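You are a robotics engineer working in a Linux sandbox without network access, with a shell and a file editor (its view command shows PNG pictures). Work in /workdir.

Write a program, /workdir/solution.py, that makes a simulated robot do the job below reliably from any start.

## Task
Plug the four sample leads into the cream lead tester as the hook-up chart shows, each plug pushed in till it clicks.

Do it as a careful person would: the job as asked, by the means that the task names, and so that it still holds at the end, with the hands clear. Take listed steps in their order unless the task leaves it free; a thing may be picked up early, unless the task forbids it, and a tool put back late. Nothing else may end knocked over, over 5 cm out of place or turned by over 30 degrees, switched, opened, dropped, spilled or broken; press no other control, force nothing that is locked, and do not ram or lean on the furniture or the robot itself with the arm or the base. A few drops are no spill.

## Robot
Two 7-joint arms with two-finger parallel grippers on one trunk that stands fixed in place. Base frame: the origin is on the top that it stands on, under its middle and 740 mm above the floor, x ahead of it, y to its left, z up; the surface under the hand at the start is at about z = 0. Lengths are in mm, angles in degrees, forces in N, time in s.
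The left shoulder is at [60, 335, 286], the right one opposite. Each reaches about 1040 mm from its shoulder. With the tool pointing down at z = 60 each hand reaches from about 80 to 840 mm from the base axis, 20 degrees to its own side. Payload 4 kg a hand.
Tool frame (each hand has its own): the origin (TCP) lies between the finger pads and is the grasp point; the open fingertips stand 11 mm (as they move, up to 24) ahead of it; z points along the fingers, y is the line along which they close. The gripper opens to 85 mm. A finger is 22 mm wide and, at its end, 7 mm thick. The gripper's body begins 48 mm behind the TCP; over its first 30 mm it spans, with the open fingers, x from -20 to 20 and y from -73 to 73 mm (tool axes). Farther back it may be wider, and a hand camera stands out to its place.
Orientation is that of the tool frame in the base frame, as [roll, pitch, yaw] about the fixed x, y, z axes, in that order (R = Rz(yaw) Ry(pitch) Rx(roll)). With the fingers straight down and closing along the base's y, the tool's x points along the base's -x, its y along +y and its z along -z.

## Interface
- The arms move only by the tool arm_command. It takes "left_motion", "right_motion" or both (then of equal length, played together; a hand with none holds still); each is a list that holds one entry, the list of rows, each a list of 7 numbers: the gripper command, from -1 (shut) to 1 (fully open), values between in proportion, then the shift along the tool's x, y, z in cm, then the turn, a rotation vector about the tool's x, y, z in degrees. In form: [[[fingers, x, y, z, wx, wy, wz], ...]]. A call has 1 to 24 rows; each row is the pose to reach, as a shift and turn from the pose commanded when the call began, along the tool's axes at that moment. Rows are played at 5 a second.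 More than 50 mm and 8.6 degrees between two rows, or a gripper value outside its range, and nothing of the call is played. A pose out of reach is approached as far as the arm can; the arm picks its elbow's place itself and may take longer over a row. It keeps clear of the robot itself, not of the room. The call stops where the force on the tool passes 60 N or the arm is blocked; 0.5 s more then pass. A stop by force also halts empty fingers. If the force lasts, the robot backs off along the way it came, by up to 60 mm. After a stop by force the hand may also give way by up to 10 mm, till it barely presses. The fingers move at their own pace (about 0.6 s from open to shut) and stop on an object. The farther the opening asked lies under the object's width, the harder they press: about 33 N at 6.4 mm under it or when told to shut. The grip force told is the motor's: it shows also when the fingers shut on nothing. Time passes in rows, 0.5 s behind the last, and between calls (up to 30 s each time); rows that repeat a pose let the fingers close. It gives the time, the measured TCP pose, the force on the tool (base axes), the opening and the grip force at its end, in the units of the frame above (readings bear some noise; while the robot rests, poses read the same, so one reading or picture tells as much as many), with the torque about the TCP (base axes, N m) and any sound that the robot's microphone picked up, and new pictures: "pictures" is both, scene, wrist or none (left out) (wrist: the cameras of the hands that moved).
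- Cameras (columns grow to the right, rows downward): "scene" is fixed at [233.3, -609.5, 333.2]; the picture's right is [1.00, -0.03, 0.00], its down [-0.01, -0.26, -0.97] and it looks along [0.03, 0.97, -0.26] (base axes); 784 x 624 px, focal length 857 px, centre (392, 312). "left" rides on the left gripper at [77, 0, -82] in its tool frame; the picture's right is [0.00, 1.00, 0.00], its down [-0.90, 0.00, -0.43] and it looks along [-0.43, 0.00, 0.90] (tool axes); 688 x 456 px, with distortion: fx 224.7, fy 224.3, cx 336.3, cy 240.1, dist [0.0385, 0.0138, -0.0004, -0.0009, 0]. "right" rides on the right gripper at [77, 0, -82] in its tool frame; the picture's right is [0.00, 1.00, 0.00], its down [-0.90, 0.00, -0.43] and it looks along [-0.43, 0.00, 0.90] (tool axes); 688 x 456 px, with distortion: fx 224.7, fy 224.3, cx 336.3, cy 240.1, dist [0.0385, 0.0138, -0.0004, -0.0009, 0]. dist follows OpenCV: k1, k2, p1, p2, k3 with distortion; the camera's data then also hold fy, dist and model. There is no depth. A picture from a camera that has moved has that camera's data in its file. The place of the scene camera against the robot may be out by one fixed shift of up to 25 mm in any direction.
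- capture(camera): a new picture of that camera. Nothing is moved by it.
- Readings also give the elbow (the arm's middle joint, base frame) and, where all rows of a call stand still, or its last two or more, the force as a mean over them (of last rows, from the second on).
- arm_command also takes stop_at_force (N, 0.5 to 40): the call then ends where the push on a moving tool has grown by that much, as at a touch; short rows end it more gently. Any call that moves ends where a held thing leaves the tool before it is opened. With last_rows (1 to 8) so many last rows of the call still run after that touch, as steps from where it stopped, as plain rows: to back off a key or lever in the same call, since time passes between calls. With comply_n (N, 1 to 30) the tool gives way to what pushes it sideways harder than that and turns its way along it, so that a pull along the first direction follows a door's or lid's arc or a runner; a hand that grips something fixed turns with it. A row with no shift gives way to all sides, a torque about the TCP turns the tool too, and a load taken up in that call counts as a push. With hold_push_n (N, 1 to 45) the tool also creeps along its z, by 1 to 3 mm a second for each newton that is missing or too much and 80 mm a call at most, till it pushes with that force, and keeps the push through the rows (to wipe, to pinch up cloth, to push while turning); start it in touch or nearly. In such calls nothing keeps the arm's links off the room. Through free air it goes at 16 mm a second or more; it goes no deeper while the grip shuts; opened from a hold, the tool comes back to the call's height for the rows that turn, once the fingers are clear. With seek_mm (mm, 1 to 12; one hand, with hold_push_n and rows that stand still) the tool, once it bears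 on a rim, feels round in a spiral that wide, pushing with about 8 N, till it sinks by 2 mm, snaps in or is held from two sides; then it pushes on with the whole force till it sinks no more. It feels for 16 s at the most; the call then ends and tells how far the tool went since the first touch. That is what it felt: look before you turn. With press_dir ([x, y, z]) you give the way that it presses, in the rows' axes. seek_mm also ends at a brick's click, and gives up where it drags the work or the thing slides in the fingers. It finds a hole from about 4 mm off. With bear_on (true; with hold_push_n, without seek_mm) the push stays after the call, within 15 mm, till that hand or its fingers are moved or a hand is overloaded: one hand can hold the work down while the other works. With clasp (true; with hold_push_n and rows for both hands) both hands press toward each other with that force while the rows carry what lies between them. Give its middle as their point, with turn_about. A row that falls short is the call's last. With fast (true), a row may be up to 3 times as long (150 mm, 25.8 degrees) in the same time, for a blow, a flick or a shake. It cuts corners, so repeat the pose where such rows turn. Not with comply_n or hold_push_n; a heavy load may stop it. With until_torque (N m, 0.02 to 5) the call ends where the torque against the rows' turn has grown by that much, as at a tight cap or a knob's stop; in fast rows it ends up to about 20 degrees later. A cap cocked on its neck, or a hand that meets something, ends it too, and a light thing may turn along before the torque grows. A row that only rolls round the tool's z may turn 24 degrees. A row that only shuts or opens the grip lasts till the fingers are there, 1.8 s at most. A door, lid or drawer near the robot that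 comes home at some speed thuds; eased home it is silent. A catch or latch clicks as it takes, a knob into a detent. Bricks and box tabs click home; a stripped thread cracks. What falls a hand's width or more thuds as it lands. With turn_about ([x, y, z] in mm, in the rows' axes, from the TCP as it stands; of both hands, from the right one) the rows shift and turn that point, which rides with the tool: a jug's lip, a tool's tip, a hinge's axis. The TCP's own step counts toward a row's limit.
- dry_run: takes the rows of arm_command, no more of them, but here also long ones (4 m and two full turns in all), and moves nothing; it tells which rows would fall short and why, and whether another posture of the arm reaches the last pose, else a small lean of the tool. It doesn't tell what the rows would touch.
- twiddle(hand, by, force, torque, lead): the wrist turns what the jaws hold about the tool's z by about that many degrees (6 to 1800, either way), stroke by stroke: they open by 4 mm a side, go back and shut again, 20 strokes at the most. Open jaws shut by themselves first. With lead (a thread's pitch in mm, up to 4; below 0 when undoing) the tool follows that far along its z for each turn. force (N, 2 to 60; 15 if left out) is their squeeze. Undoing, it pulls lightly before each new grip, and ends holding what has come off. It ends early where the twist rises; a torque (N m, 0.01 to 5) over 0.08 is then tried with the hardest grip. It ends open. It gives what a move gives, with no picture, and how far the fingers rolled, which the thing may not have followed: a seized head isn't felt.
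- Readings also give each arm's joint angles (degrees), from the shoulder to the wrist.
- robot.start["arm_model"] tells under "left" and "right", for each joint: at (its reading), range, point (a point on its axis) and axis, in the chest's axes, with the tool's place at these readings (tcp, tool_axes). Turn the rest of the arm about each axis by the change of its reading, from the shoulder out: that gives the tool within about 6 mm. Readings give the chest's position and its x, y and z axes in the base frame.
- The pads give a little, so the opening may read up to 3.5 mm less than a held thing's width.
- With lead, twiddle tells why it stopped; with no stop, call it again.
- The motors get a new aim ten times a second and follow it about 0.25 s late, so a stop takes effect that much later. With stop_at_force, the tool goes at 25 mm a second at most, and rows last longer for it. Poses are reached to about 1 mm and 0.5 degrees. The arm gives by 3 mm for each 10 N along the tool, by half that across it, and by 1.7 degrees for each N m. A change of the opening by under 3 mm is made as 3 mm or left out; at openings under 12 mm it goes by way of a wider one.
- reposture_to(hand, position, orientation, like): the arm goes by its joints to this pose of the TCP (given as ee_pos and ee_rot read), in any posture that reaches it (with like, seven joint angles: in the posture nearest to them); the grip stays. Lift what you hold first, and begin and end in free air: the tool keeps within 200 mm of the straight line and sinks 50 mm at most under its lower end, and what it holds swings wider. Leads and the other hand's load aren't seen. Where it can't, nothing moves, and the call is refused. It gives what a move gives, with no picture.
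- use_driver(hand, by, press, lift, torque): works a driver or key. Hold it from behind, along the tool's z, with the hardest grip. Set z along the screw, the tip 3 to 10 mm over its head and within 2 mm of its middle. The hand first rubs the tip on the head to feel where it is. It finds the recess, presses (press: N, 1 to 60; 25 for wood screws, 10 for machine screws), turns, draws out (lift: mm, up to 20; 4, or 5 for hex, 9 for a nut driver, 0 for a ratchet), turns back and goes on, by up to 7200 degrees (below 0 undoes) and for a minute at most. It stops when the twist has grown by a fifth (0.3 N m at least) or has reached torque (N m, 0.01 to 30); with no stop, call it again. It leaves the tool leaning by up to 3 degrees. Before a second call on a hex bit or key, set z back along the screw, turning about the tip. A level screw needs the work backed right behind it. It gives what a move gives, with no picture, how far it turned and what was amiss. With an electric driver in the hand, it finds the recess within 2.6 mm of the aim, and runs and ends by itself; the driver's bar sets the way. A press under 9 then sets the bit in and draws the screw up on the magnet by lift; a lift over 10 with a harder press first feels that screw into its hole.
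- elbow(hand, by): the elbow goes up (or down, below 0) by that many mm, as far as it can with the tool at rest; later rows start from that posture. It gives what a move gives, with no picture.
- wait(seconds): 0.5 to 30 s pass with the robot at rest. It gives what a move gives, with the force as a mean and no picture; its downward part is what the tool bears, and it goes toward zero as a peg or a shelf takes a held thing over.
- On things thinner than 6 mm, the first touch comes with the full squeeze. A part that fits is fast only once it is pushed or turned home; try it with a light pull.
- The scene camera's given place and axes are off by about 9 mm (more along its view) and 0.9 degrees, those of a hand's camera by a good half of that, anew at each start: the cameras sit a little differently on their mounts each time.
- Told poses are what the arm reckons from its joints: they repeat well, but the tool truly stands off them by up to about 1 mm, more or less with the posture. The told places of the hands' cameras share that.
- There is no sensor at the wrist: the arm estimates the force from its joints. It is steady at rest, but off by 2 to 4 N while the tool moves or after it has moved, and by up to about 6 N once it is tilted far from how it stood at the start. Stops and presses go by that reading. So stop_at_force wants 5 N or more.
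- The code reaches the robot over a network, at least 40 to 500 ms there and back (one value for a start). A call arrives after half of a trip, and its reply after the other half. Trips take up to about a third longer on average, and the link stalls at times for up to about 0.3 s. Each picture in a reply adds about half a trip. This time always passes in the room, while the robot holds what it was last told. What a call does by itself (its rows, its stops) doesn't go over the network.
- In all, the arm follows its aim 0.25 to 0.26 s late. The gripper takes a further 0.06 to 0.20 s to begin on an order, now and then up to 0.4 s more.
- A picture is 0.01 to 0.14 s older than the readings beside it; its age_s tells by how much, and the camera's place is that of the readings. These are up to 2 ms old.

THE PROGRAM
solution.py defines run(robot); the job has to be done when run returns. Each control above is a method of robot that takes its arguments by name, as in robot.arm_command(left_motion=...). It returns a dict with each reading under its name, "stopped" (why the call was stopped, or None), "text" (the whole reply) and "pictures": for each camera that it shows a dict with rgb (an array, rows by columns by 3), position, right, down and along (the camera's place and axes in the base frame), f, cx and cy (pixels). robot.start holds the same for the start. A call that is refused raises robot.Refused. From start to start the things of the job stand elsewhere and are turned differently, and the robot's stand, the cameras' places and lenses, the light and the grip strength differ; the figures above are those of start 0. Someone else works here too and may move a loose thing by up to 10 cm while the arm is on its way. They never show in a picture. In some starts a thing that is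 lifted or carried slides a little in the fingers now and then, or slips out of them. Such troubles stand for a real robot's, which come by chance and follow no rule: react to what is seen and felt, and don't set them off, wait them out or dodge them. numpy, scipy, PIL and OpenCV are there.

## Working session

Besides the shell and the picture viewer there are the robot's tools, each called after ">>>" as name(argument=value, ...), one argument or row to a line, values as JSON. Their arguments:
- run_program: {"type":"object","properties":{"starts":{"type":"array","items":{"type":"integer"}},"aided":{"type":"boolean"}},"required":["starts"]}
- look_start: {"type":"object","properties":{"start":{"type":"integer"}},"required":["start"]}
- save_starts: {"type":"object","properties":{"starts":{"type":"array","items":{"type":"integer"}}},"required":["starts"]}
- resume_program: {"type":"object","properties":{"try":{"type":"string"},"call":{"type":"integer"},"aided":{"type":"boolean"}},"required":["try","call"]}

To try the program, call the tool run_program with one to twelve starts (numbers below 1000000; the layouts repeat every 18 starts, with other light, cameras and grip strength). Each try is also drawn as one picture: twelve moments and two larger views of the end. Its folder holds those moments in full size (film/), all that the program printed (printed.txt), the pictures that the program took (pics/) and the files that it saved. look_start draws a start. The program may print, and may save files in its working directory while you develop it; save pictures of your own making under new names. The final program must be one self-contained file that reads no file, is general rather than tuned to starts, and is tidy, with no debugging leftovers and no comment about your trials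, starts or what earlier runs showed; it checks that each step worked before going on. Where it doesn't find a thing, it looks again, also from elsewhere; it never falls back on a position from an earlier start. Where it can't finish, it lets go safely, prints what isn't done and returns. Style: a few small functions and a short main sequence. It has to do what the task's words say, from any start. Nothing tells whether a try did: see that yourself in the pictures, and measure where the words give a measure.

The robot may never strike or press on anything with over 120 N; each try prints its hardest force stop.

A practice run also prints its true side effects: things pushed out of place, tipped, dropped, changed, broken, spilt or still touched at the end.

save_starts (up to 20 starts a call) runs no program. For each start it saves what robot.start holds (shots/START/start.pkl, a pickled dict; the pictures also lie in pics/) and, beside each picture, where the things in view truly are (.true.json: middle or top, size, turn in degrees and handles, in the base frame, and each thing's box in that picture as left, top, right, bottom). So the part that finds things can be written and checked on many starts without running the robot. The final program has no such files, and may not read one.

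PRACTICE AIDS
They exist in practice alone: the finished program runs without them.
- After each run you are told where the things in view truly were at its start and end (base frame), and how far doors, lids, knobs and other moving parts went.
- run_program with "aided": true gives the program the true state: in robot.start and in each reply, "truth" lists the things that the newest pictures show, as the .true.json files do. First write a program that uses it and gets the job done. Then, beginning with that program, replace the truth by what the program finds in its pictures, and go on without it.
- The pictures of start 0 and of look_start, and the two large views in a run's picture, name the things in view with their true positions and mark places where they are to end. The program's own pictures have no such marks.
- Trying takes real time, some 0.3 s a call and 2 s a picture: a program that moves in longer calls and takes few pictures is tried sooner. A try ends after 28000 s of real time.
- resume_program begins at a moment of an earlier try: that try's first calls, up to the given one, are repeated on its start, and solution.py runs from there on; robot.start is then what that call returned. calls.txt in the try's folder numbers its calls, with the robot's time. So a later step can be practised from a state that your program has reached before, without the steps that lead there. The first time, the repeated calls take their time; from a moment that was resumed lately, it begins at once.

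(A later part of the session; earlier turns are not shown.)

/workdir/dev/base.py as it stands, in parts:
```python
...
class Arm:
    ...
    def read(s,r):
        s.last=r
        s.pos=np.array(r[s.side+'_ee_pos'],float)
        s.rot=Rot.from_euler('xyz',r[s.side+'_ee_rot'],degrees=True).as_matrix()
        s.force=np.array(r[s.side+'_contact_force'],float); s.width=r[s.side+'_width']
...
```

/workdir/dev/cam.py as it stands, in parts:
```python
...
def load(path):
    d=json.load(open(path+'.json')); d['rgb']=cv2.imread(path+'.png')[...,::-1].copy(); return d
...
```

View /workdir/v/a.png

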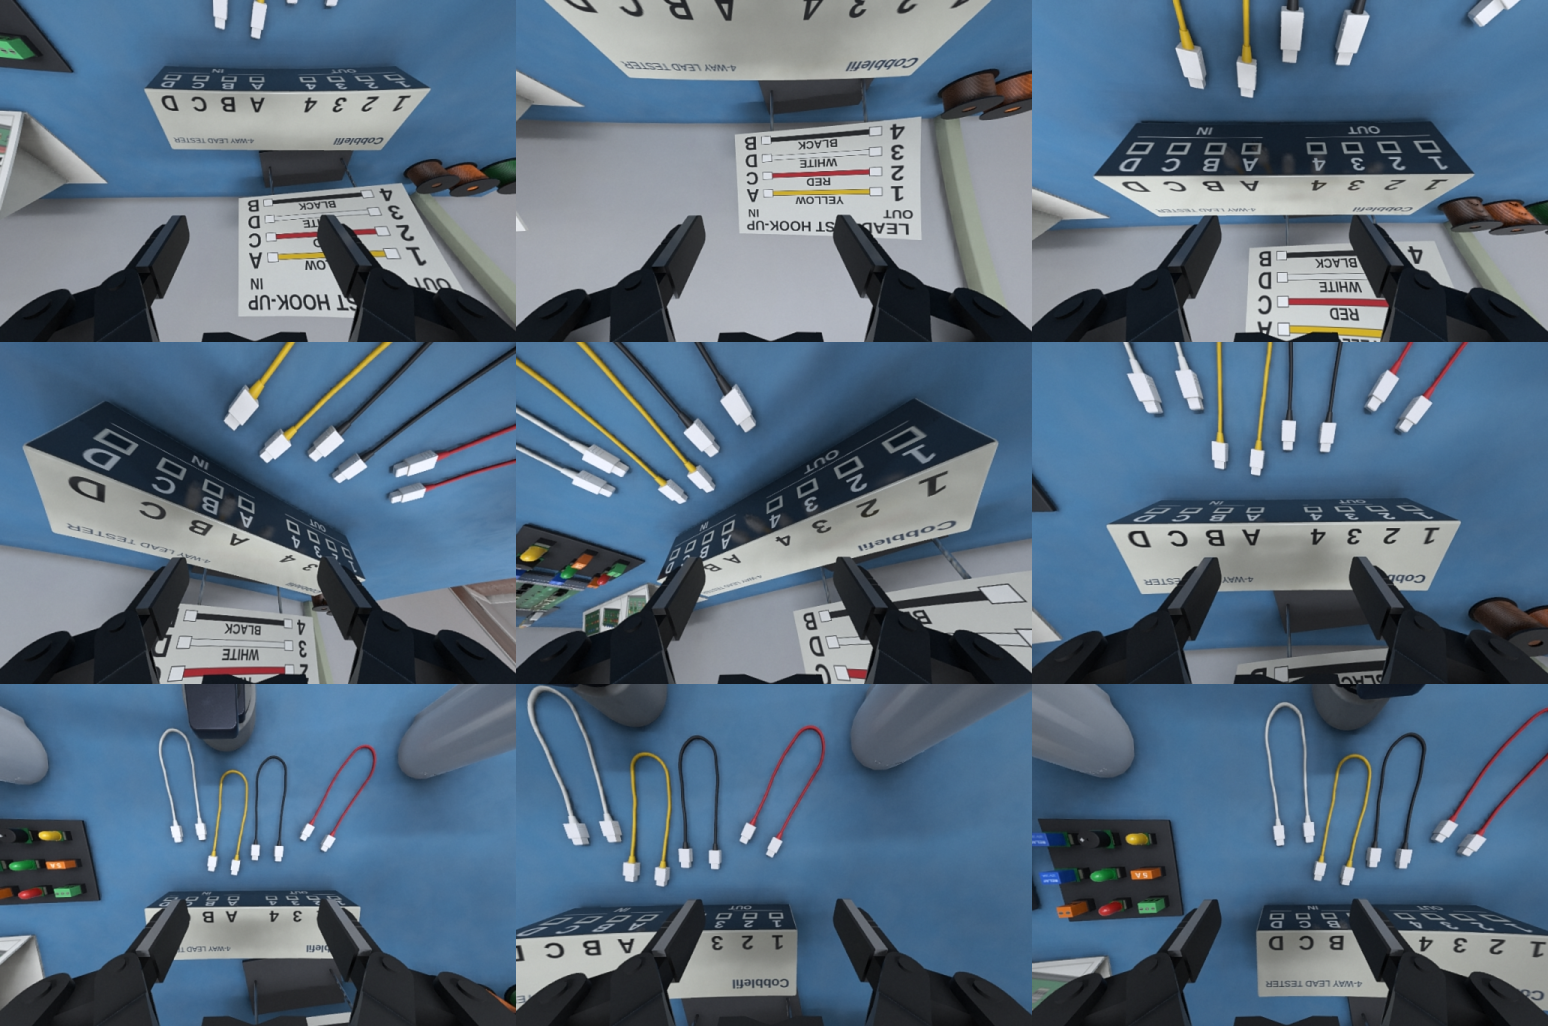

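```bash
cd /workdir; mkdir -p src; cat > src/10_head.py <<'E'
"""Plug four leads into the lead tester as its hook-up chart shows.

Lengths are in mm, angles in degrees. The tester's frame has its origin on the bench under the
middle of the socket face, x into the tester and y toward socket 1. A plug's frame has its origin
in the middle of the plug's body, x toward the nose and y across the wide side.
"""
import itertools
from dataclasses import dataclass

import cv2
import numpy as np
from scipy.optimize import least_squares, linear_sum_assignment
from scipy.spatial.transform import Rotation

TESTER_SIZE = (90.0, 330.0, 80.0)
SOCKET_Y = dict(zip("1234ABCD", (141.0, 105.0, 69.0, 33.0, -33.0, -69.0, -105.0, -141.0)))
SOCKET_Z = 46.0
UP = np.array([0.0, 0.0, 1.0])


class Trouble(Exception):
    """A step did not work."""


# ---------------------------------------------------------------- geometry

def turn(axes, *angles):
    return Rotation.from_euler(axes, angles if len(angles) > 1 else angles[0], degrees=True).as_matrix()


def wrap(angle):
    return (angle + 180.0) % 360.0 - 180.0


def heading(vector):
    return np.degrees(np.arctan2(vector[1], vector[0]))


def grid(origin, across, down, columns, rows):
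    """The points origin + column * across + row * down, as an array of rows by columns by 3."""
    return (np.asarray(origin, float) + np.multiply.outer(columns, np.asarray(across, float))[None]
            + np.multiply.outer(rows, np.asarray(down, float))[:, None])


@dataclass
class Pose:
    at: np.ndarray
    axes: np.ndarray

    @property
    def yaw(self):
        return heading(self.axes[:, 0])

    def out(self, points):
        """From this frame to the base frame."""
        return np.asarray(points, float) @ self.axes.T + self.at

    def into(self, points):
        """From the base frame to this frame."""
        return (np.asarray(points, float) - self.at) @ self.axes

    def nudged(self, step):
        """This pose after a shift step[:3] and a turn step[3:], both in its own axes."""
        return Pose(self.out(step[:3]), self.axes @ Rotation.from_rotvec(step[3:], degrees=True).as_matrix())


def flat_pose(x, y, yaw, z=0.0):
    return Pose(np.array([x, y, z], float), turn("z", yaw))


class View:
    """A hand camera's picture; mount is the correction to the camera's told pose."""

    def __init__(self, picture, mount=np.zeros(6)):
        self.picture = picture
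        self.rgb = picture["rgb"].astype(np.float32)
        axes = np.array([picture["right"], picture["down"], picture["along"]], float).T
        self.told = Pose(np.array(picture["position"], float), Rotation.from_matrix(axes).as_matrix())
        self.pose = self.told.nudged(mount)
        self.focal = np.array([picture["f"], picture.get("fy", picture["f"])])
        self.centre = np.array([picture["cx"], picture["cy"]])
        self.dist = np.array(picture.get("dist", np.zeros(5)), float)

    def project(self, points, pose=None):
        local = (pose or self.pose).into(points)
        x, y = np.moveaxis(local[..., :2] / np.maximum(local[..., 2:], 1.0), -1, 0).clip(-2.5, 2.5)
        k1, k2, p1, p2, k3 = self.dist
        r2 = x * x + y * y
        radial = 1 + r2 * (k1 + r2 * (k2 + r2 * k3))
        bent = np.stack([x * radial + 2 * p1 * x * y + p2 * (r2 + 2 * x * x),
                         y * radial + 2 * p2 * x * y + p1 * (r2 + 2 * y * y)], -1)
        return bent * self.focal + self.centre

    def sample(self, image, points, outside=0.0):
        """The image's values where a 2-D array of points shows in it."""
        pixels = self.project(points).astype(np.float32)
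        return cv2.remap(image, pixels, None, cv2.INTER_LINEAR, borderValue=(outside,) * 3)


def best_match(image, template):
    """The best normalised correlation, and its offset (column, row) from the image's middle."""
    scores = cv2.matchTemplate(image.astype(np.float32), template.astype(np.float32), cv2.TM_CCOEFF_NORMED)
    row, column = np.unravel_index(scores.argmax(), scores.shape)
    if not (0 < row < scores.shape[0] - 1 and 0 < column < scores.shape[1] - 1):
        return 0.0, np.zeros(2)
    lines = scores[row, column - 1:column + 2], scores[row - 1:row + 2, column]
    fine = [0.5 * (a - c) / min(a - 2 * b + c, -1e-9) for a, b, c in lines]
    return scores[row, column], np.array([column, row]) + fine - (np.array(scores.shape[::-1]) - 1) / 2


E
cat > src/20_tester.py <<'E'
# ---------------------------------------------------------------- the tester

def socket_point(tester, name):
    return tester.out([0.0, SOCKET_Y[name], SOCKET_Z])


def face_picture(view, tester, ys, zs):
    """The socket face as seen from straight ahead, in the red channel."""
    return view.sample(view.rgb[..., 0], grid(tester.at, tester.axes[:, 1], UP, ys, zs))


def frame_pattern(ys, zs, centres):
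    """The light frames round sockets at the given places."""
    y = np.abs(ys[:, None] - np.asarray(centres)).min(1)[None]
    z = np.abs(zs - SOCKET_Z)[:, None]
    inside = lambda half_y, half_z: np.clip(0.5 - np.maximum(y - half_y, z - half_z), 0, 1)
    return inside(10.0, 8.5) - inside(6.5, 5.0)


def find_tester(view):
    """A rough pose of the tester from its cream top and dark face, or None."""
    depth, width, height = TESTER_SIZE
    step = 3.0
    xs, ys = np.arange(150, 700, step), np.arange(-480, 480, step)
    red, _, blue = np.moveaxis(view.sample(view.rgb, grid(UP * height, [0, 1, 0], [1, 0, 0], ys, xs)), -1, 0)
    cream = (red > 0.75 * blue) * np.clip(red / np.percentile(red, 97) * 2.5 - 0.8, 0, 1)
    offsets = grid([0, 0, 0], [0, 1, 0], [1, 0, 0], np.arange(-70, 71) * step, np.arange(-50, 51) * step)
    found = []
    for yaw in np.arange(-20.0, 21.0, 2.0):
        x, y, _ = np.moveaxis(offsets @ turn("z", yaw), -1, 0)
        top = (x > 0) & (x < depth) & (abs(y) < width / 2)
        around = (x > -15) & (x < depth + 6) & (abs(y) < width / 2 + 15) & ~top
        score = cv2.filter2D(cream.astype(np.float32), -1, top / top.sum() - around / around.sum(),
                             borderType=cv2.BORDER_CONSTANT)
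        row, column = np.unravel_index(score.argmax(), score.shape)
        found.append((score.max(), xs[row], ys[column], yaw))
    score, *place = max(found)
    return flat_pose(*place) if score > 0.55 else None


def spot_sockets(view, tester, reach):
    """The pixel of each empty socket that shows within reach of where it is expected."""
    zs, near = SOCKET_Z + np.arange(-11, 11.1, 0.5), np.arange(-13, 13.1, 0.5)
    widen = lambda values, by: np.arange(values[0] - by, values[-1] + by + 0.1, 0.5)
    shift = np.zeros(2)
    if reach > 6:
        ys = np.arange(-156, 156.1, 0.5)
        score, offset = best_match(face_picture(view, tester, widen(ys, reach), widen(zs, reach)),
                                   frame_pattern(ys, zs, list(SOCKET_Y.values())))
        shift = 0.5 * offset * (score > 0.25)
    spots = {}
    for name, y in SOCKET_Y.items():
        patch = face_picture(view, tester, widen(near, 6) + y + shift[0], widen(zs, 6) + shift[1])
        score, offset = best_match(patch, frame_pattern(near, zs, [0.0]))
        if score > 0.72:
            dy, dz = shift + 0.5 * offset
            spots[name] = view.project(tester.out([0.0, y + dy, SOCKET_Z + dz]))
    return spots


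def fit_tester(pictures, tester, mount, calibrate):
    """The tester's pose from its sockets and, with calibrate, the camera's mount as well."""
    for reach in (24, 12, 4):
        views = [View(picture, mount) for picture in pictures]
        spots = [spot_sockets(view, tester, reach) for view in views]
        if sum(map(len, spots)) < 3 * len(views):
            raise Trouble("too few sockets are in view")

        def misses(values):
            pose, errors = flat_pose(*values[:3]), []
            for view, seen in zip(views, spots):
                camera = view.told.nudged(values[3:]) if calibrate else view.pose
                errors += [view.project(socket_point(pose, name), camera) - pixel for name, pixel in seen.items()]
            return np.concatenate([np.ravel(errors), values[3:] / [16, 16, 16, 2, 2, 2] if calibrate else []])

        fit = least_squares(misses, [*tester.at[:2], tester.yaw, *(mount if calibrate else [])], loss="soft_l1")
        tester, mount = flat_pose(*fit.x[:3]), fit.x[3:] if calibrate else mount
    if np.median(np.abs(fit.fun)) > 1.5:
        raise Trouble("the sockets do not fit the tester's shape")
    return tester, mount


E
cat > dev/t2.py <<'E'
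import pickle,glob,time
exec(open('src/10_head.py').read()+open('src/20_tester.py').read())
np.set_printoptions(precision=2,suppress=True,linewidth=150)
data=[]
for st in (0,2,13):
    log=pickle.load(open(f'runs/004_start{st}/log.pkl','rb'))
    for side in('right','left'):
        L={t:r for s,t,r in log if s==side}
        T=L['first']['truth']; T=T['things'] if isinstance(T,dict) else T
        t=[x for x in T if 'tester' in x['name']][0]
        t0=time.time(); rough=find_tester(View(L['first']['pictures'][side]))
        pics=[L[k]['pictures'][side] for k in('c1','c2','c3','c4')]
        te,m=fit_tester(pics,rough,np.zeros(6),True)
        sp=[spot_sockets(View(p,m),te,4) for p in pics]
        res=[np.array([View(p,m).project(socket_point(te,n))-px for n,px in s.items()]) for p,s in zip(pics,sp)]
        print(st,side,t['centre'],t['yaw']+90,'rough',rough.out([45,0,0])[:2],round(rough.yaw,1),'fit',te.out([45,0,0])[:2],round(te.yaw,2),m,[len(s) for s in sp],np.array([r.std() for r in res]),round(time.time()-t0,1))
        data.append((pics,sp,te,m))
def f(v):
    e=[];Y=dict(zip('1234ABCD',v[:8]-v[:8].mean()))
    for i,(pics,sp,te,m) in enumerate(data):
        w=v[9+9*i:18+9*i]; po=flat_pose(*w[:3])
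        for V,s in zip(VV[i],sp):
            c=V.told.nudged(w[3:]); e+=list((V.project(po.out([[0,Y[n],v[8]] for n in s]),c)-np.array(list(s.values()))).ravel())
        e+=list(w[3:]/[16,16,16,2,2,2])
    return np.array(e+[v[:8].mean()])
VV=[[View(p) for p in d[0]] for d in data]
r=least_squares(f,np.r_[list(SOCKET_Y.values()),46,np.ravel([[*d[2].at[:2],d[2].yaw,*d[3]] for d in data])],loss='soft_l1')
print(r.x[:9],r.fun.std()); print(r.x[9:].reshape(-1,9))
E
python3 dev/t2.py
```

```text
0 right [413.0, 48.0, 40.0] 2.0 rough [407.97  49.57] 2.0 fit [413.17  49.  ] 2.24 [-0.46  1.82  1.03 -0.1  -0.2   0.32] [8, 7, 8, 7] [0.31 0.13 0.11 0.52] 0.4
0 left [413.0, 48.0, 40.0] 2.0 rough [413.97  46.57] 2.0 fit [413.6   47.57] 2.44 [-0.49  3.16 -3.81  0.41  0.15 -0.09] [8, 8, 8, 8] [0.07 0.09 0.07 0.17] 0.4
2 right [363.0, -103.0, 40.0] -3.0 rough [359.89 -93.14] -4.0 fit [ 362.54 -102.64] -3.27 [-2.03  7.99 -9.63  0.44 -0.09 -0.48] [8, 8, 6, 8] [0.2  0.11 0.2  0.34] 0.4
2 left [363.0, -103.0, 40.0] -3.0 rough [ 356.89 -105.14] -4.0 fit [ 363.61 -103.33] -3.11 [ 1.59  4.72  1.71 -0.24  0.13  0.02] [8, 8, 8, 8] [0.11 0.15 0.11 0.3 ] 0.4
13 right [343.0, 38.0, 40.0] -1.0 rough [338.97  37.43] -2.0 fit [342.89  38.36] -0.82 [-0.28  2.95  2.71  0.28  0.22 -0.22] [8, 8, 8, 8] [0.17 0.06 0.16 0.41] 0.4
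13 left [343.0, 38.0, 40.0] -1.0 rough [341.97  37.43] -2.0 fit [343.99  37.91] -0.88 [-1.05  1.13  4.81  0.06  0.08  0.28] [8, 8, 8, 8] [0.28 0.22 0.12 0.36] 0.4
[ 140.84  104.81   68.8    32.84  -33.01  -68.9  -104.77 -140.61   44.59] 0.14905540707236897
[[ 368.16   47.18    2.22   -0.64    0.45    2.27   -0.19   -0.17    0.36]
 [ 368.55   45.61    2.43   -0.72    1.67   -2.59    0.29    0.2    -0.08]
 [ 317.55  -99.95   -3.26   -2.2     5.9    -8.53    0.16   -0.02   -0.49]
 [ 318.59 -100.95   -3.1     1.33    3.25    2.91   -0.36    0.18    0.02]
 [ 297.81   38.95   -0.81   -0.52    1.47    3.91    0.15    0.27   -0.21]
 [ 298.93   38.54   -0.87   -1.33   -0.26    6.04   -0.04    0.14    0.29]]
```

```bash
cd /workdir; sed -i 's/^SOCKET_Z = 46.0/SOCKET_Z = 45.0/' src/10_head.py; cat > dev/t3.py <<'E'
import pickle,json
exec(open('src/10_head.py').read()+open('src/20_tester.py').read())
np.set_printoptions(precision=2,suppress=True,linewidth=170)
for st in range(18):
    s=pickle.load(open(f'shots/{st}/start.pkl','rb'))
    for side in('right','left'):
        p=s['pictures'][side]; rgb=cv2.blur(p['rgb'],(3,3)).astype(float); T=json.load(open(f'shots/{st}/pics/000_{side}.true.json'))['things']
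        blue=(rgb[...,2]>1.35*rgb[...,0])&(rgb[...,2]>50)
        ratio=(rgb[...,0]/np.maximum(rgb[...,2],1))[blue]
        w=[]
        for t in T:
            if 'plug' in t['name'] and 'box' in t:
                b=t['box'];q=rgb[max(b[1],0):b[3],max(b[0],0):b[2]].reshape(-1,3)
                if len(q)>100: w.append(q[np.argsort(q[:,2])[-30:]].mean(0))
        if (st+(side=='left'))%2==0 or st in(3,7): print(st,side,np.median(rgb[blue],0),np.percentile(ratio,[5,50,95]),np.median(w,0).round() if w else '')
log=pickle.load(open(f'runs/004_start13/log.pkl','rb'))
L={t:r for s,t,r in log if s=='left'}
m=np.array([-1.25,0.15,5.7,-0.01,0.12,0.29]); ims=[]
for k in('c1','c2','c3','c4','topl'):
    v=View(L[k]['pictures']['left'],m); po=flat_pose(245,7,-11,12)
    im=v.sample(v.rgb,grid(po.at,po.axes[:,1],po.axes[:,0],np.arange(-20,20,1/6),np.arange(-45,30,1/6))).astype(np.uint8)
    for x in range(-40,30,5): cv2.line(im,(0,(x+45)*6),(8 if x%10 else 20,(x+45)*6),(255,0,0))
    for x in range(-20,20,5): cv2.line(im,((x+20)*6,449),((x+20)*6,440 if x%10 else 430),(255,0,0))
    ims.append(im)
cv2.imwrite('v/a.png',np.hstack(ims)[...,::-1])
E
python3 dev/t3.py
```

```text
0 right [ 68. 106. 133.] [0.47 0.51 0.6 ] [209. 215. 216.]
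1 left [110. 145. 165.] [0.62 0.67 0.72] [255. 255. 255.]
2 right [ 78. 119. 151.] [0.48 0.53 0.67] [233. 240. 246.]
3 right [103. 150. 179.] [0.54 0.58 0.66] [243. 246. 251.]
3 left [ 95. 133. 153.] [0.58 0.62 0.66] [219. 215. 213.]
4 right [ 76. 110. 141.] [0.5  0.54 0.66] [242. 241. 238.]
5 left [ 77. 117. 150.] [0.48 0.52 0.56] [246. 252. 252.]
6 right [ 71. 104. 128.] [0.52 0.57 0.61] [232. 227. 221.]
7 right [ 97. 141. 168.] [0.54 0.59 0.67] [254. 255. 255.]
7 left [107. 157. 188.] [0.54 0.57 0.62] [254. 255. 255.]
8 right [111. 155. 189.] [0.55 0.59 0.68] [254. 255. 255.]
9 left [ 84. 117. 142.] [0.56 0.59 0.65] [254. 253. 248.]
10 right [ 79. 120. 154.] [0.47 0.52 0.67] [214. 217. 218.]
11 left [ 78. 116. 149.] [0.49 0.52 0.58] [255. 255. 255.]
12 right [ 86. 122. 142.] [0.57 0.61 0.67] [234. 233. 233.]
13 left [ 76. 115. 151.] [0.46 0.5  0.54] [229. 234. 247.]
14 right [ 72. 106. 127.] [0.53 0.58 0.65] [232. 230. 221.]
15 left [ 83. 117. 139.] [0.57 0.6  0.66] [255. 254. 246.]
16 right [ 86. 130. 164.] [0.49 0.54 0.67] [254. 255. 255.]
17 left [ 70. 100. 125.] [0.52 0.56 0.61] [210. 208. 208.]
```

View /workdir/v/a.png

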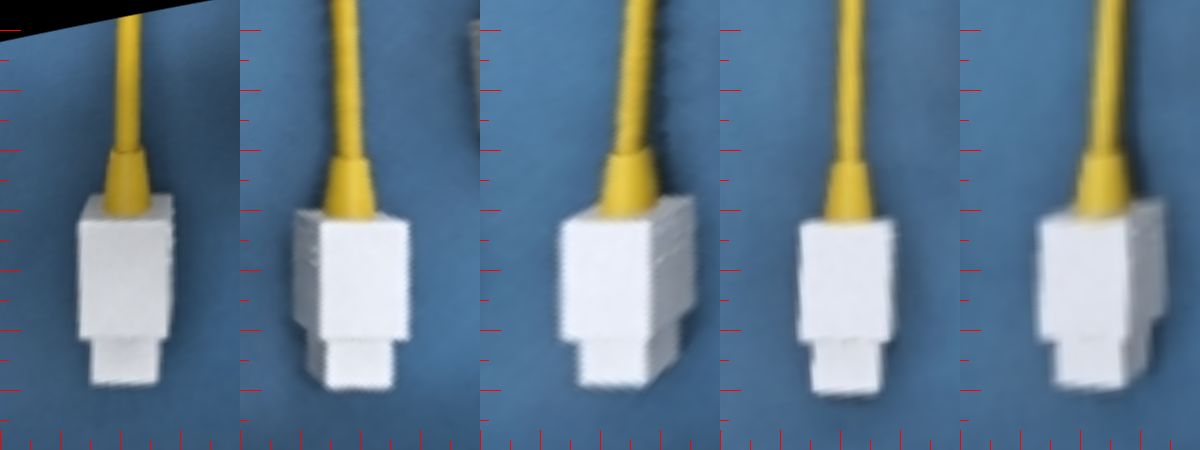

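```bash
cd /workdir; python3 - <<'E'
s=open('src/10_head.py').read()
s=s.replace('''UP = np.array''','''BODY = np.array([[-10.0, -7.5, -6.0], [10.0, 7.5, 6.0]])  # opposite corners, in the plug's frame
NOSE = np.array([[10.0, -5.5, -4.0], [18.5, 5.5, 4.0]])
BOOT = np.array([[-21.0, -3.5, -3.5], [-10.0, 3.5, 3.5]])
UP = np.array''')
s=s.replace('from dataclasses import dataclass\n','from dataclasses import dataclass\nfrom functools import cached_property\n')
s=s.replace('''        return cv2.remap(image, pixels, None, cv2.INTER_LINEAR, borderValue=(outside,) * 3)
''','''        return cv2.remap(image, pixels, None, cv2.INTER_LINEAR, borderValue=(outside,) * 3)

    def silhouette(self, pose, boxes):
        """The pixels that boxes in the given frame cover."""
        mask = np.zeros(self.rgb.shape[:2], np.uint8)
        for box in boxes:
            pixels = np.round(self.project(pose.out(corners(box))) * 16).astype(np.int32)
            cv2.fillConvexPoly(mask, cv2.convexHull(pixels), 1, shift=4)
        return mask

    @cached_property
    def shades(self):
        """How much each pixel looks like each lead's colour, and like the blue bench (0 to 1)."""
        red, green, blue = np.moveaxis(cv2.GaussianBlur(self.rgb, (0, 0), 0.6) + 1, -1, 0)
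        bluish = (blue > 1.3 * red) & (blue > 70)
        if not bluish.any():
            raise Trouble("the bench is not in view")
        level, tint = np.median(green[bluish]), np.median((red / blue)[bluish])
        grey = ramp(red / blue, tint + 0.04, 0.96)
        warm = ramp(blue / red, 0.8, 0.6)
        bright = ramp(green / level, 0.55, 0.8)
        reddish = ramp(green / red, 0.68, 0.52)
        return {"white": grey * bright * (1 - warm), "black": ramp(red / blue, 0.6, 0.8) * (1 - bright) * (1 - warm),
                "red": warm * reddish, "yellow": warm * (1 - reddish), "bench": 1 - grey}
''')
s=s.replace('''def grid(''','''def ramp(values, zero, one):
    return np.clip((values - zero) / (one - zero), 0, 1).astype(np.float32)


def corners(box):
    return np.array(list(itertools.product(*np.transpose(box))))


def grid(''')
s=s.replace('SOCKET_Z = 45.0\n','SOCKET_Z = 45.0\nCOLOURS = ("red", "yellow", "black", "white")\n')
open('src/10_head.py','w').write(s)
E
cat > src/30_plugs.py <<'E'
# ---------------------------------------------------------------- the plugs

@dataclass
class Plug:
    pose: Pose
    colour: str
    score: float


def box_edges(box):
    """Points on a box's edges, with the edge's direction and the normals of its two faces."""
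    edges = []
    for axis in range(3):
        b, c = (axis + 1) % 3, (axis + 2) % 3
        for i, j in itertools.product((0, 1), repeat=2):
            for along in np.arange(box[0, axis] + 1.5, box[1, axis] - 1.4, 1.5):
                point = np.zeros(3)
                point[[axis, b, c]] = along, box[i, b], box[j, c]
                edges.append([point, np.eye(3)[axis], np.eye(3)[b] * (2 * i - 1), np.eye(3)[c] * (2 * j - 1)])
    return np.array(edges)


PLUG_EDGES = np.concatenate([box_edges(BODY), box_edges(NOSE)])


def read_pixels(image, pixels):
    return cv2.remap(image, pixels.astype(np.float32), None, cv2.INTER_LINEAR)


def outline_matches(view, pose, reach):
    """Points of the plug's outline, their outward normals and the pixels of the white edge nearby."""
    points, along, first, second = np.moveaxis(PLUG_EDGES, 1, 0)
    sight = pose.into(view.pose.at) - points
    rim = (sight * first).sum(1) * (sight * second).sum(1) < 0
    points, along, outward = points[rim], along[rim], (first + second)[rim]
    pixels = view.project(pose.out(points))
    normals = (view.project(pose.out(points + along)) - pixels)[:, ::-1] * [1, -1]
    normals /= np.linalg.norm(normals, axis=1, keepdims=True) + 1e-9
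    normals *= np.sign(((view.project(pose.out(points + outward)) - pixels) * normals).sum(1, keepdims=True))
    offsets = np.arange(-reach - 2, reach + 2.1, 0.5)
    lines = pixels[:, None] + normals[:, None] * offsets[:, None]
    white, bench = read_pixels(view.shades["white"], lines), read_pixels(view.shades["bench"], lines)
    step = np.minimum(white[:, :-8], white[:, 2:-6] + 0.3) * bench[:, 8:]
    step *= (white[:, 4:-4] >= 0.5) & (white[:, 5:-3] < 0.5)
    best = (step * (1 - 0.3 * np.abs(offsets[4:-4]) / reach)).argmax(1)
    index = np.arange(len(best))
    inner, outer = white[index, best + 4], white[index, best + 5]
    offset = offsets[best + 4] + 0.5 * (inner - 0.5) / np.maximum(inner - outer, 1e-3)
    hidden = read_pixels(view.silhouette(pose, (BODY, NOSE, BOOT)), (pixels + 1.8 * normals)[None])[0]
    good = (step[index, best] > 0.35) & (hidden == 0)
    return points[good], normals[good], (pixels + normals * offset[:, None])[good]


def fit_plug(views, guess, leeway, reaches=(5, 3, 2)):
    """The pose whose outline fits the pictures; leeway is how far each of its six values may stray."""
    step = np.zeros(6)
    for reach in reaches:
        matches = [outline_matches(view, guess.nudged(step), reach) for view in views]

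        def misses(values):
            pose = guess.nudged(values)
            errors = [((view.project(pose.out(points)) - pixels) * normals).sum(1)
                      for view, (points, normals, pixels) in zip(views, matches)]
            return np.concatenate(errors + [values / leeway])

        step = least_squares(misses, step, loss="soft_l1", f_scale=0.6, max_nfev=8).x
    return guess.nudged(step)


def plug_score(view, pose):
    """Near 1 where a plug in this pose is white all over and has no white round it."""
    x, y = view.project(pose.at).astype(int)
    if not (10 < x < view.rgb.shape[1] - 10 and 10 < y < view.rgb.shape[0] - 10):
        return 0.0
    window = np.s_[max(y - 60, 0):y + 60, max(x - 60, 0):x + 60]
    plug = view.silhouette(pose, (BODY, NOSE))[window]
    tail = view.silhouette(pose, (BOOT + [[0, -1, -1], [0, 1, 1]],))[window]
    wider = view.silhouette(pose, [box + [[-3.5] * 3, [3.5] * 3] for box in (BODY, NOSE)])[window]
    inside = cv2.erode(plug, None) > tail
    ring = wider > (cv2.dilate(plug, None) | tail)
    white, bench = view.shades["white"][window], view.shades["bench"][window]
    if inside.sum() < 12 or not ring.any():
        return 0.0
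    cables = np.clip(1 - white - bench, 0, 1)[inside].mean()
    return white[inside].mean() + min(cables, 0.3) * 0.8 - white[ring].mean()


def boot_colour(views, pose):
    """The colour of the lead right behind the plug, and the share of that stretch that shows it."""
    points = pose.out(grid([0, 0, 0], [1, 0, 0], [0, 1, 0], np.arange(-21.0, -13.0), np.array([-1.0, 0.0, 1.0])))
    shares = {colour: np.mean([view.sample(view.shades[colour], points).mean() for view in views])
              for colour in COLOURS}
    return max(shares.items(), key=lambda item: item[1])


def plug_guesses(view, tester, covered):
    """Poses on the bench where the picture has something shaped like a plug with its lead."""
    step = 1.5
    xs, ys = np.arange(-380, 130, step), np.arange(-480, 480, step)
    points = grid(tester.at + 7 * UP, tester.axes[:, 1], tester.axes[:, 0], ys, xs)
    white = view.sample(view.shades["white"] * (1 - covered), points)
    lead = view.sample(1 - view.shades["bench"], points)
    offsets = grid([0, 0, 0], [0, 1, 0], [1, 0, 0], np.arange(-22, 23) * step, np.arange(-22, 23) * step)
    yaws, scores = np.arange(-180, 180, 12.0), []
    for yaw in yaws:
        x, y, _ = np.moveaxis(offsets @ turn("z", yaw), -1, 0)
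        plug = (abs(x) < 10) & (abs(y) < 7) | (x > 0) & (x < 18) & (abs(y) < 5)
        ring = (x > -19) & (x < 26) & (abs(y) < 16) & ((abs(y) > 12) | (x > 22) | (x < -15) & (abs(y) > 7))
        tail = (x > -30) & (x < -13) & (abs(y) < 2)
        scores.append(cv2.filter2D(white, -1, plug / plug.sum() - ring / ring.sum())
                      + 0.3 * cv2.filter2D(lead, -1, tail / tail.sum()))
    best, which = np.max(scores, 0), np.argmax(scores, 0)
    peaks = np.argwhere((best > 0.65) & (best >= cv2.dilate(best, np.ones((11, 11), np.uint8))))
    peaks = sorted(map(tuple, peaks), key=lambda peak: -best[peak])[:16]
    return [flat_pose(*points[peak][:2], tester.yaw + yaws[which[peak]], 6.0) for peak in peaks]


def settle_plug(views, guess, leeway):
    """The best fit near a guess, either way round, flat or on its narrow side."""
    fits = []
    for step, doubt in (([0, 0, 0, 0, 0, 0], 0.0), ([7, 0, 0, 0, 0, 180], 0.0), ([0, 0, 1.5, 90, 0, 0], 0.04)):
        pose = fit_plug(views, guess.nudged(np.array(step, float)), leeway)
        colour, share = boot_colour(views, pose)
        score = np.mean([plug_score(view, pose) for view in views]) - max(0.6 - share, 0) - doubt
        fits.append(Plug(pose, colour, score))
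    return max(fits, key=lambda plug: plug.score)


def loose_plugs(views, tester, seated):
    """The plugs that lie about, surest first."""
    depth, width, height = TESTER_SIZE
    slices = [np.array([[0, y, 0], [depth, y + width / 6, height]]) for y in np.arange(-3, 3) * width / 6]
    slices += [BODY + [-10, SOCKET_Y[name], SOCKET_Z] for name in seated]
    found = []
    for view in views:
        covered = cv2.dilate(view.silhouette(tester, slices), None)
        found += [settle_plug([view], guess, np.array([9, 9, 0.5, 2, 2, 20]))
                  for guess in plug_guesses(view, tester, covered)]
    plugs = []
    for plug in sorted(found, key=lambda plug: -plug.score):
        if plug.score > 0.55 and all(np.linalg.norm(plug.pose.at - other.pose.at) > 13 for other in plugs):
            plugs.append(plug)
    return plugs


E
cat > dev/t4.py <<'E'
import pickle,glob,time
exec(''.join(open(f).read() for f in sorted(glob.glob('src/[123]*.py'))))
np.set_printoptions(precision=1,suppress=True,linewidth=150)
for st in (0,2,13):
    log=pickle.load(open(f'runs/004_start{st}/log.pkl','rb'))
    for side in('right','left'):
        if st==2 and side=='right': continue
        L={t:r for s,t,r in log if s==side}
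        T=L['top']['truth']; T=T['things'] if isinstance(T,dict) else T
        rough=find_tester(View(L['first']['pictures'][side]))
        te,m=fit_tester([L[k]['pictures'][side] for k in('c1','c2','c3','c4')],rough,np.zeros(6),True)
        t0=time.time();P=loose_plugs([View(L[k]['pictures'][side],m) for k in('topl','topr')],te,[]); print(st,side,time.time()-t0)
        o=[]
        for p in P:
            c=p.pose.out([-1,0,0]); t=min([x for x in T if 'plug' in x['name']],key=lambda x:np.linalg.norm(c-x['centre']))
            o.append(f"{p.colour[:3]}/{t['name'][:3]} {p.score:.2f} {c-t['centre']} {wrap(p.pose.yaw-t['yaw']-90):.0f} {p.pose.axes[2,2]:.1f}")
        print('  ',' | '.join(o))
E
python3 dev/t4.py
```

```text
0 right 2.554516077041626
   bla/bla 0.98 [0.3 1.  0.1] -1 1.0 | bla/bla 0.97 [0.6 1.1 0.1] 1 1.0 | red/red 0.96 [0.7 2.1 0.1] -0 1.0 | red/red 0.96 [-0.1  1.6  0.1] 0 1.0 | whi/whi 0.96 [0.1 0.5 0.1] 1 1.0 | whi/whi 0.95 [0.2 1.1 0. ] 1 1.0 | yel/yel 0.94 [-0.3  0.2  0.1] 1 1.0 | yel/yel 0.93 [-0.5  0.3  0. ] 1 1.0 | whi/whi 0.87 [ 203.6 -190.7    0. ] -43 1.0 | whi/red 0.86 [92.7 56.2  0. ] 57 1.0 | whi/red 0.78 [ 49.1  22.7 -10.1] -123 0.0 | whi/whi 0.72 [ 251.8 -293.4    0. ] 84 1.0 | whi/whi 0.65 [ 238.6 -283.3    0. ] 3 1.0 | bla/whi 0.64 [ 108.5 -204.8    0. ] 82 1.0
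0 left 2.707866907119751
   red/red 0.99 [0.6 1.  0.1] 1 1.0 | whi/whi 0.99 [ 0.8 -0.3  0.1] 1 1.0 | bla/bla 0.99 [0.8 0.3 0.1] 0 1.0 | whi/whi 0.99 [1.  0.4 0. ] 1 1.0 | yel/yel 0.98 [-0.3  0.1  0.1] -0 1.0 | bla/bla 0.97 [0.5 0.1 0.2] 1 1.0 | yel/yel 0.97 [ 0.4 -0.5  0.1] -0 1.0 | red/red 0.96 [-0.   0.7  0.1] 0 1.0 | whi/red 0.93 [83.4 45.4  0. ] 57 1.0 | whi/whi 0.93 [ 191.3 -185.1    0. ] -43 1.0 | whi/red 0.85 [44.7 12.7 -0. ] -129 1.0 | bla/whi 0.82 [ 107.6 -190.3    0. ] -103 1.0 | whi/whi 0.82 [ 151.1 -156.2   -0. ] 143 1.0 | whi/whi 0.78 [ 234.9 -284.4    0. ] -9 1.0 | whi/whi 0.63 [  87.2 -375.3   -0. ] -11 1.0
2 left 2.637089252471924
   whi/whi 0.99 [ 2.7 -1.4 -0.1] 2 1.0 | red/red 0.98 [ 0.4 -0.3  0.1] 1 1.0 | yel/yel 0.97 [ 1.1 -0.1  0.1] -1 1.0 | bla/bla 0.97 [ 1.2 -0.9  0.1] -1 1.0 | bla/bla 0.96 [ 0.9 -0.6  0.1] -1 1.0 | yel/yel 0.96 [1.8 0.3 0.1] 0 1.0 | red/red 0.96 [ 1.2 -0.   0.2] -0 1.0 | whi/whi 0.94 [ -3.1 -53.4   0. ] -42 1.0 | bla/whi 0.90 [1.7 2.8 5.9] -7 0.0 | whi/red 0.89 [142.4 122.5   0. ] 59 1.0 | whi/red 0.80 [96.9 94.1 -6.1] -122 0.0 | whi/whi 0.79 [  32.1 -198.5    0.1] 87 1.0 | bla/whi 0.68 [ -56.8 -118.1    0. ] 92 1.0
13 right 2.6526572704315186
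   whi/whi 0.99 [0.7 1.5 0.1] 2 1.0 | whi/whi 0.99 [0.  1.9 0. ] 2 1.0 | red/red 0.98 [0.8 1.1 0.1] 0 1.0 | yel/yel 0.98 [-0.   1.3  0.1] 0 1.0 | bla/bla 0.98 [0.6 1.6 0.2] -1 1.0 | bla/bla 0.98 [0.8 1.4 0.1] 0 1.0 | yel/yel 0.97 [0.3 1.5 0.1] 0 1.0 | red/red 0.97 [0.3 1.4 0.2] 1 1.0 | whi/red 0.92 [153.6 158.1   0. ] 64 1.0 | whi/whi 0.88 [ 166.9 -161.1    0. ] -42 1.0 | whi/red 0.84 [106.4 124.6  -6.2] -116 0.0 | whi/whi 0.74 [ 121.7 -124.4   -0. ] 142 1.0 | whi/whi 0.71 [ 201.2 -299.9    0. ] 87 1.0 | bla/whi 0.62 [ 112.3 -217.1    0. ] 92 1.0
13 left 2.5309157371520996
   yel/yel 0.93 [1.4 1.1 0. ] -0 1.0 | whi/whi 0.93 [ 1.1 -0.7 -0. ] 1 1.0 | red/red 0.92 [ 1.4 -0.2  0.1] 1 1.0 | yel/yel 0.91 [ 1.6  1.4 -0. ] 0 1.0 | red/red 0.91 [ 0.9 -0.1  0.1] 0 1.0 | whi/whi 0.91 [ 1.1 -0.1  0. ] -1 1.0 | bla/bla 0.90 [ 1.3 -0.3 -0. ] -0 1.0 | bla/bla 0.89 [ 1.5  1.6 -0. ] 0 1.0 | whi/red 0.77 [165.7 163.5   0. ] 64 1.0 | whi/whi 0.77 [ 173.5 -166.2    0. ] -42 1.0 | whi/red 0.70 [111.3 126.   -5.1] -116 0.0 | whi/red 0.63 [147.7 151.4   0. ] -116 1.0 | whi/whi 0.59 [ 125.1 -126.6   -0. ] 140 1.0 | bla/whi 0.57 [ 214.5 -290.6    0. ] 169 1.0
```

```bash
cd /workdir; cat > dev/draw.py <<'E'
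def draw(view,plugs,sc=1):
    im=cv2.resize(view.picture['rgb'][...,::-1].copy(),None,fx=sc,fy=sc,interpolation=cv2.INTER_CUBIC)
    for p in plugs:
        for b in (BODY,NOSE):
            px=(view.project(p.pose.out(corners(b)))+.5)*sc-.5
            cv2.polylines(im,[cv2.convexHull(np.round(px*16).astype(np.int32))],True,(255,0,255),1,cv2.LINE_AA,4)
        c=view.project(p.pose.at)*sc
        cv2.putText(im,f'{p.colour[0]}{p.score*100:.0f}',(int(c[0])+10,int(c[1])),0,0.45,(0,255,0),1)
    return im
E
cat > dev/t5.py <<'E'
import pickle,glob,time
exec(''.join(open(f).read() for f in sorted(glob.glob('src/[123]*.py'))+['dev/draw.py']))
ims=[]
for st,side in ((0,'left'),(2,'left')):
    log=pickle.load(open(f'runs/004_start{st}/log.pkl','rb'))
    L={t:r for s,t,r in log if s==side}
    rough=find_tester(View(L['first']['pictures'][side]))
    te,m=fit_tester([L[k]['pictures'][side] for k in('c1','c2','c3','c4')],rough,np.zeros(6),True)
    V=[View(L[k]['pictures'][side],m) for k in('topl','topr')]
    ims.append(np.hstack([draw(v,loose_plugs([v],te,[])) for v in V]))
cv2.imwrite('v/a.png',np.vstack(ims))
E
python3 dev/t5.py
```

```text
(no output)
```

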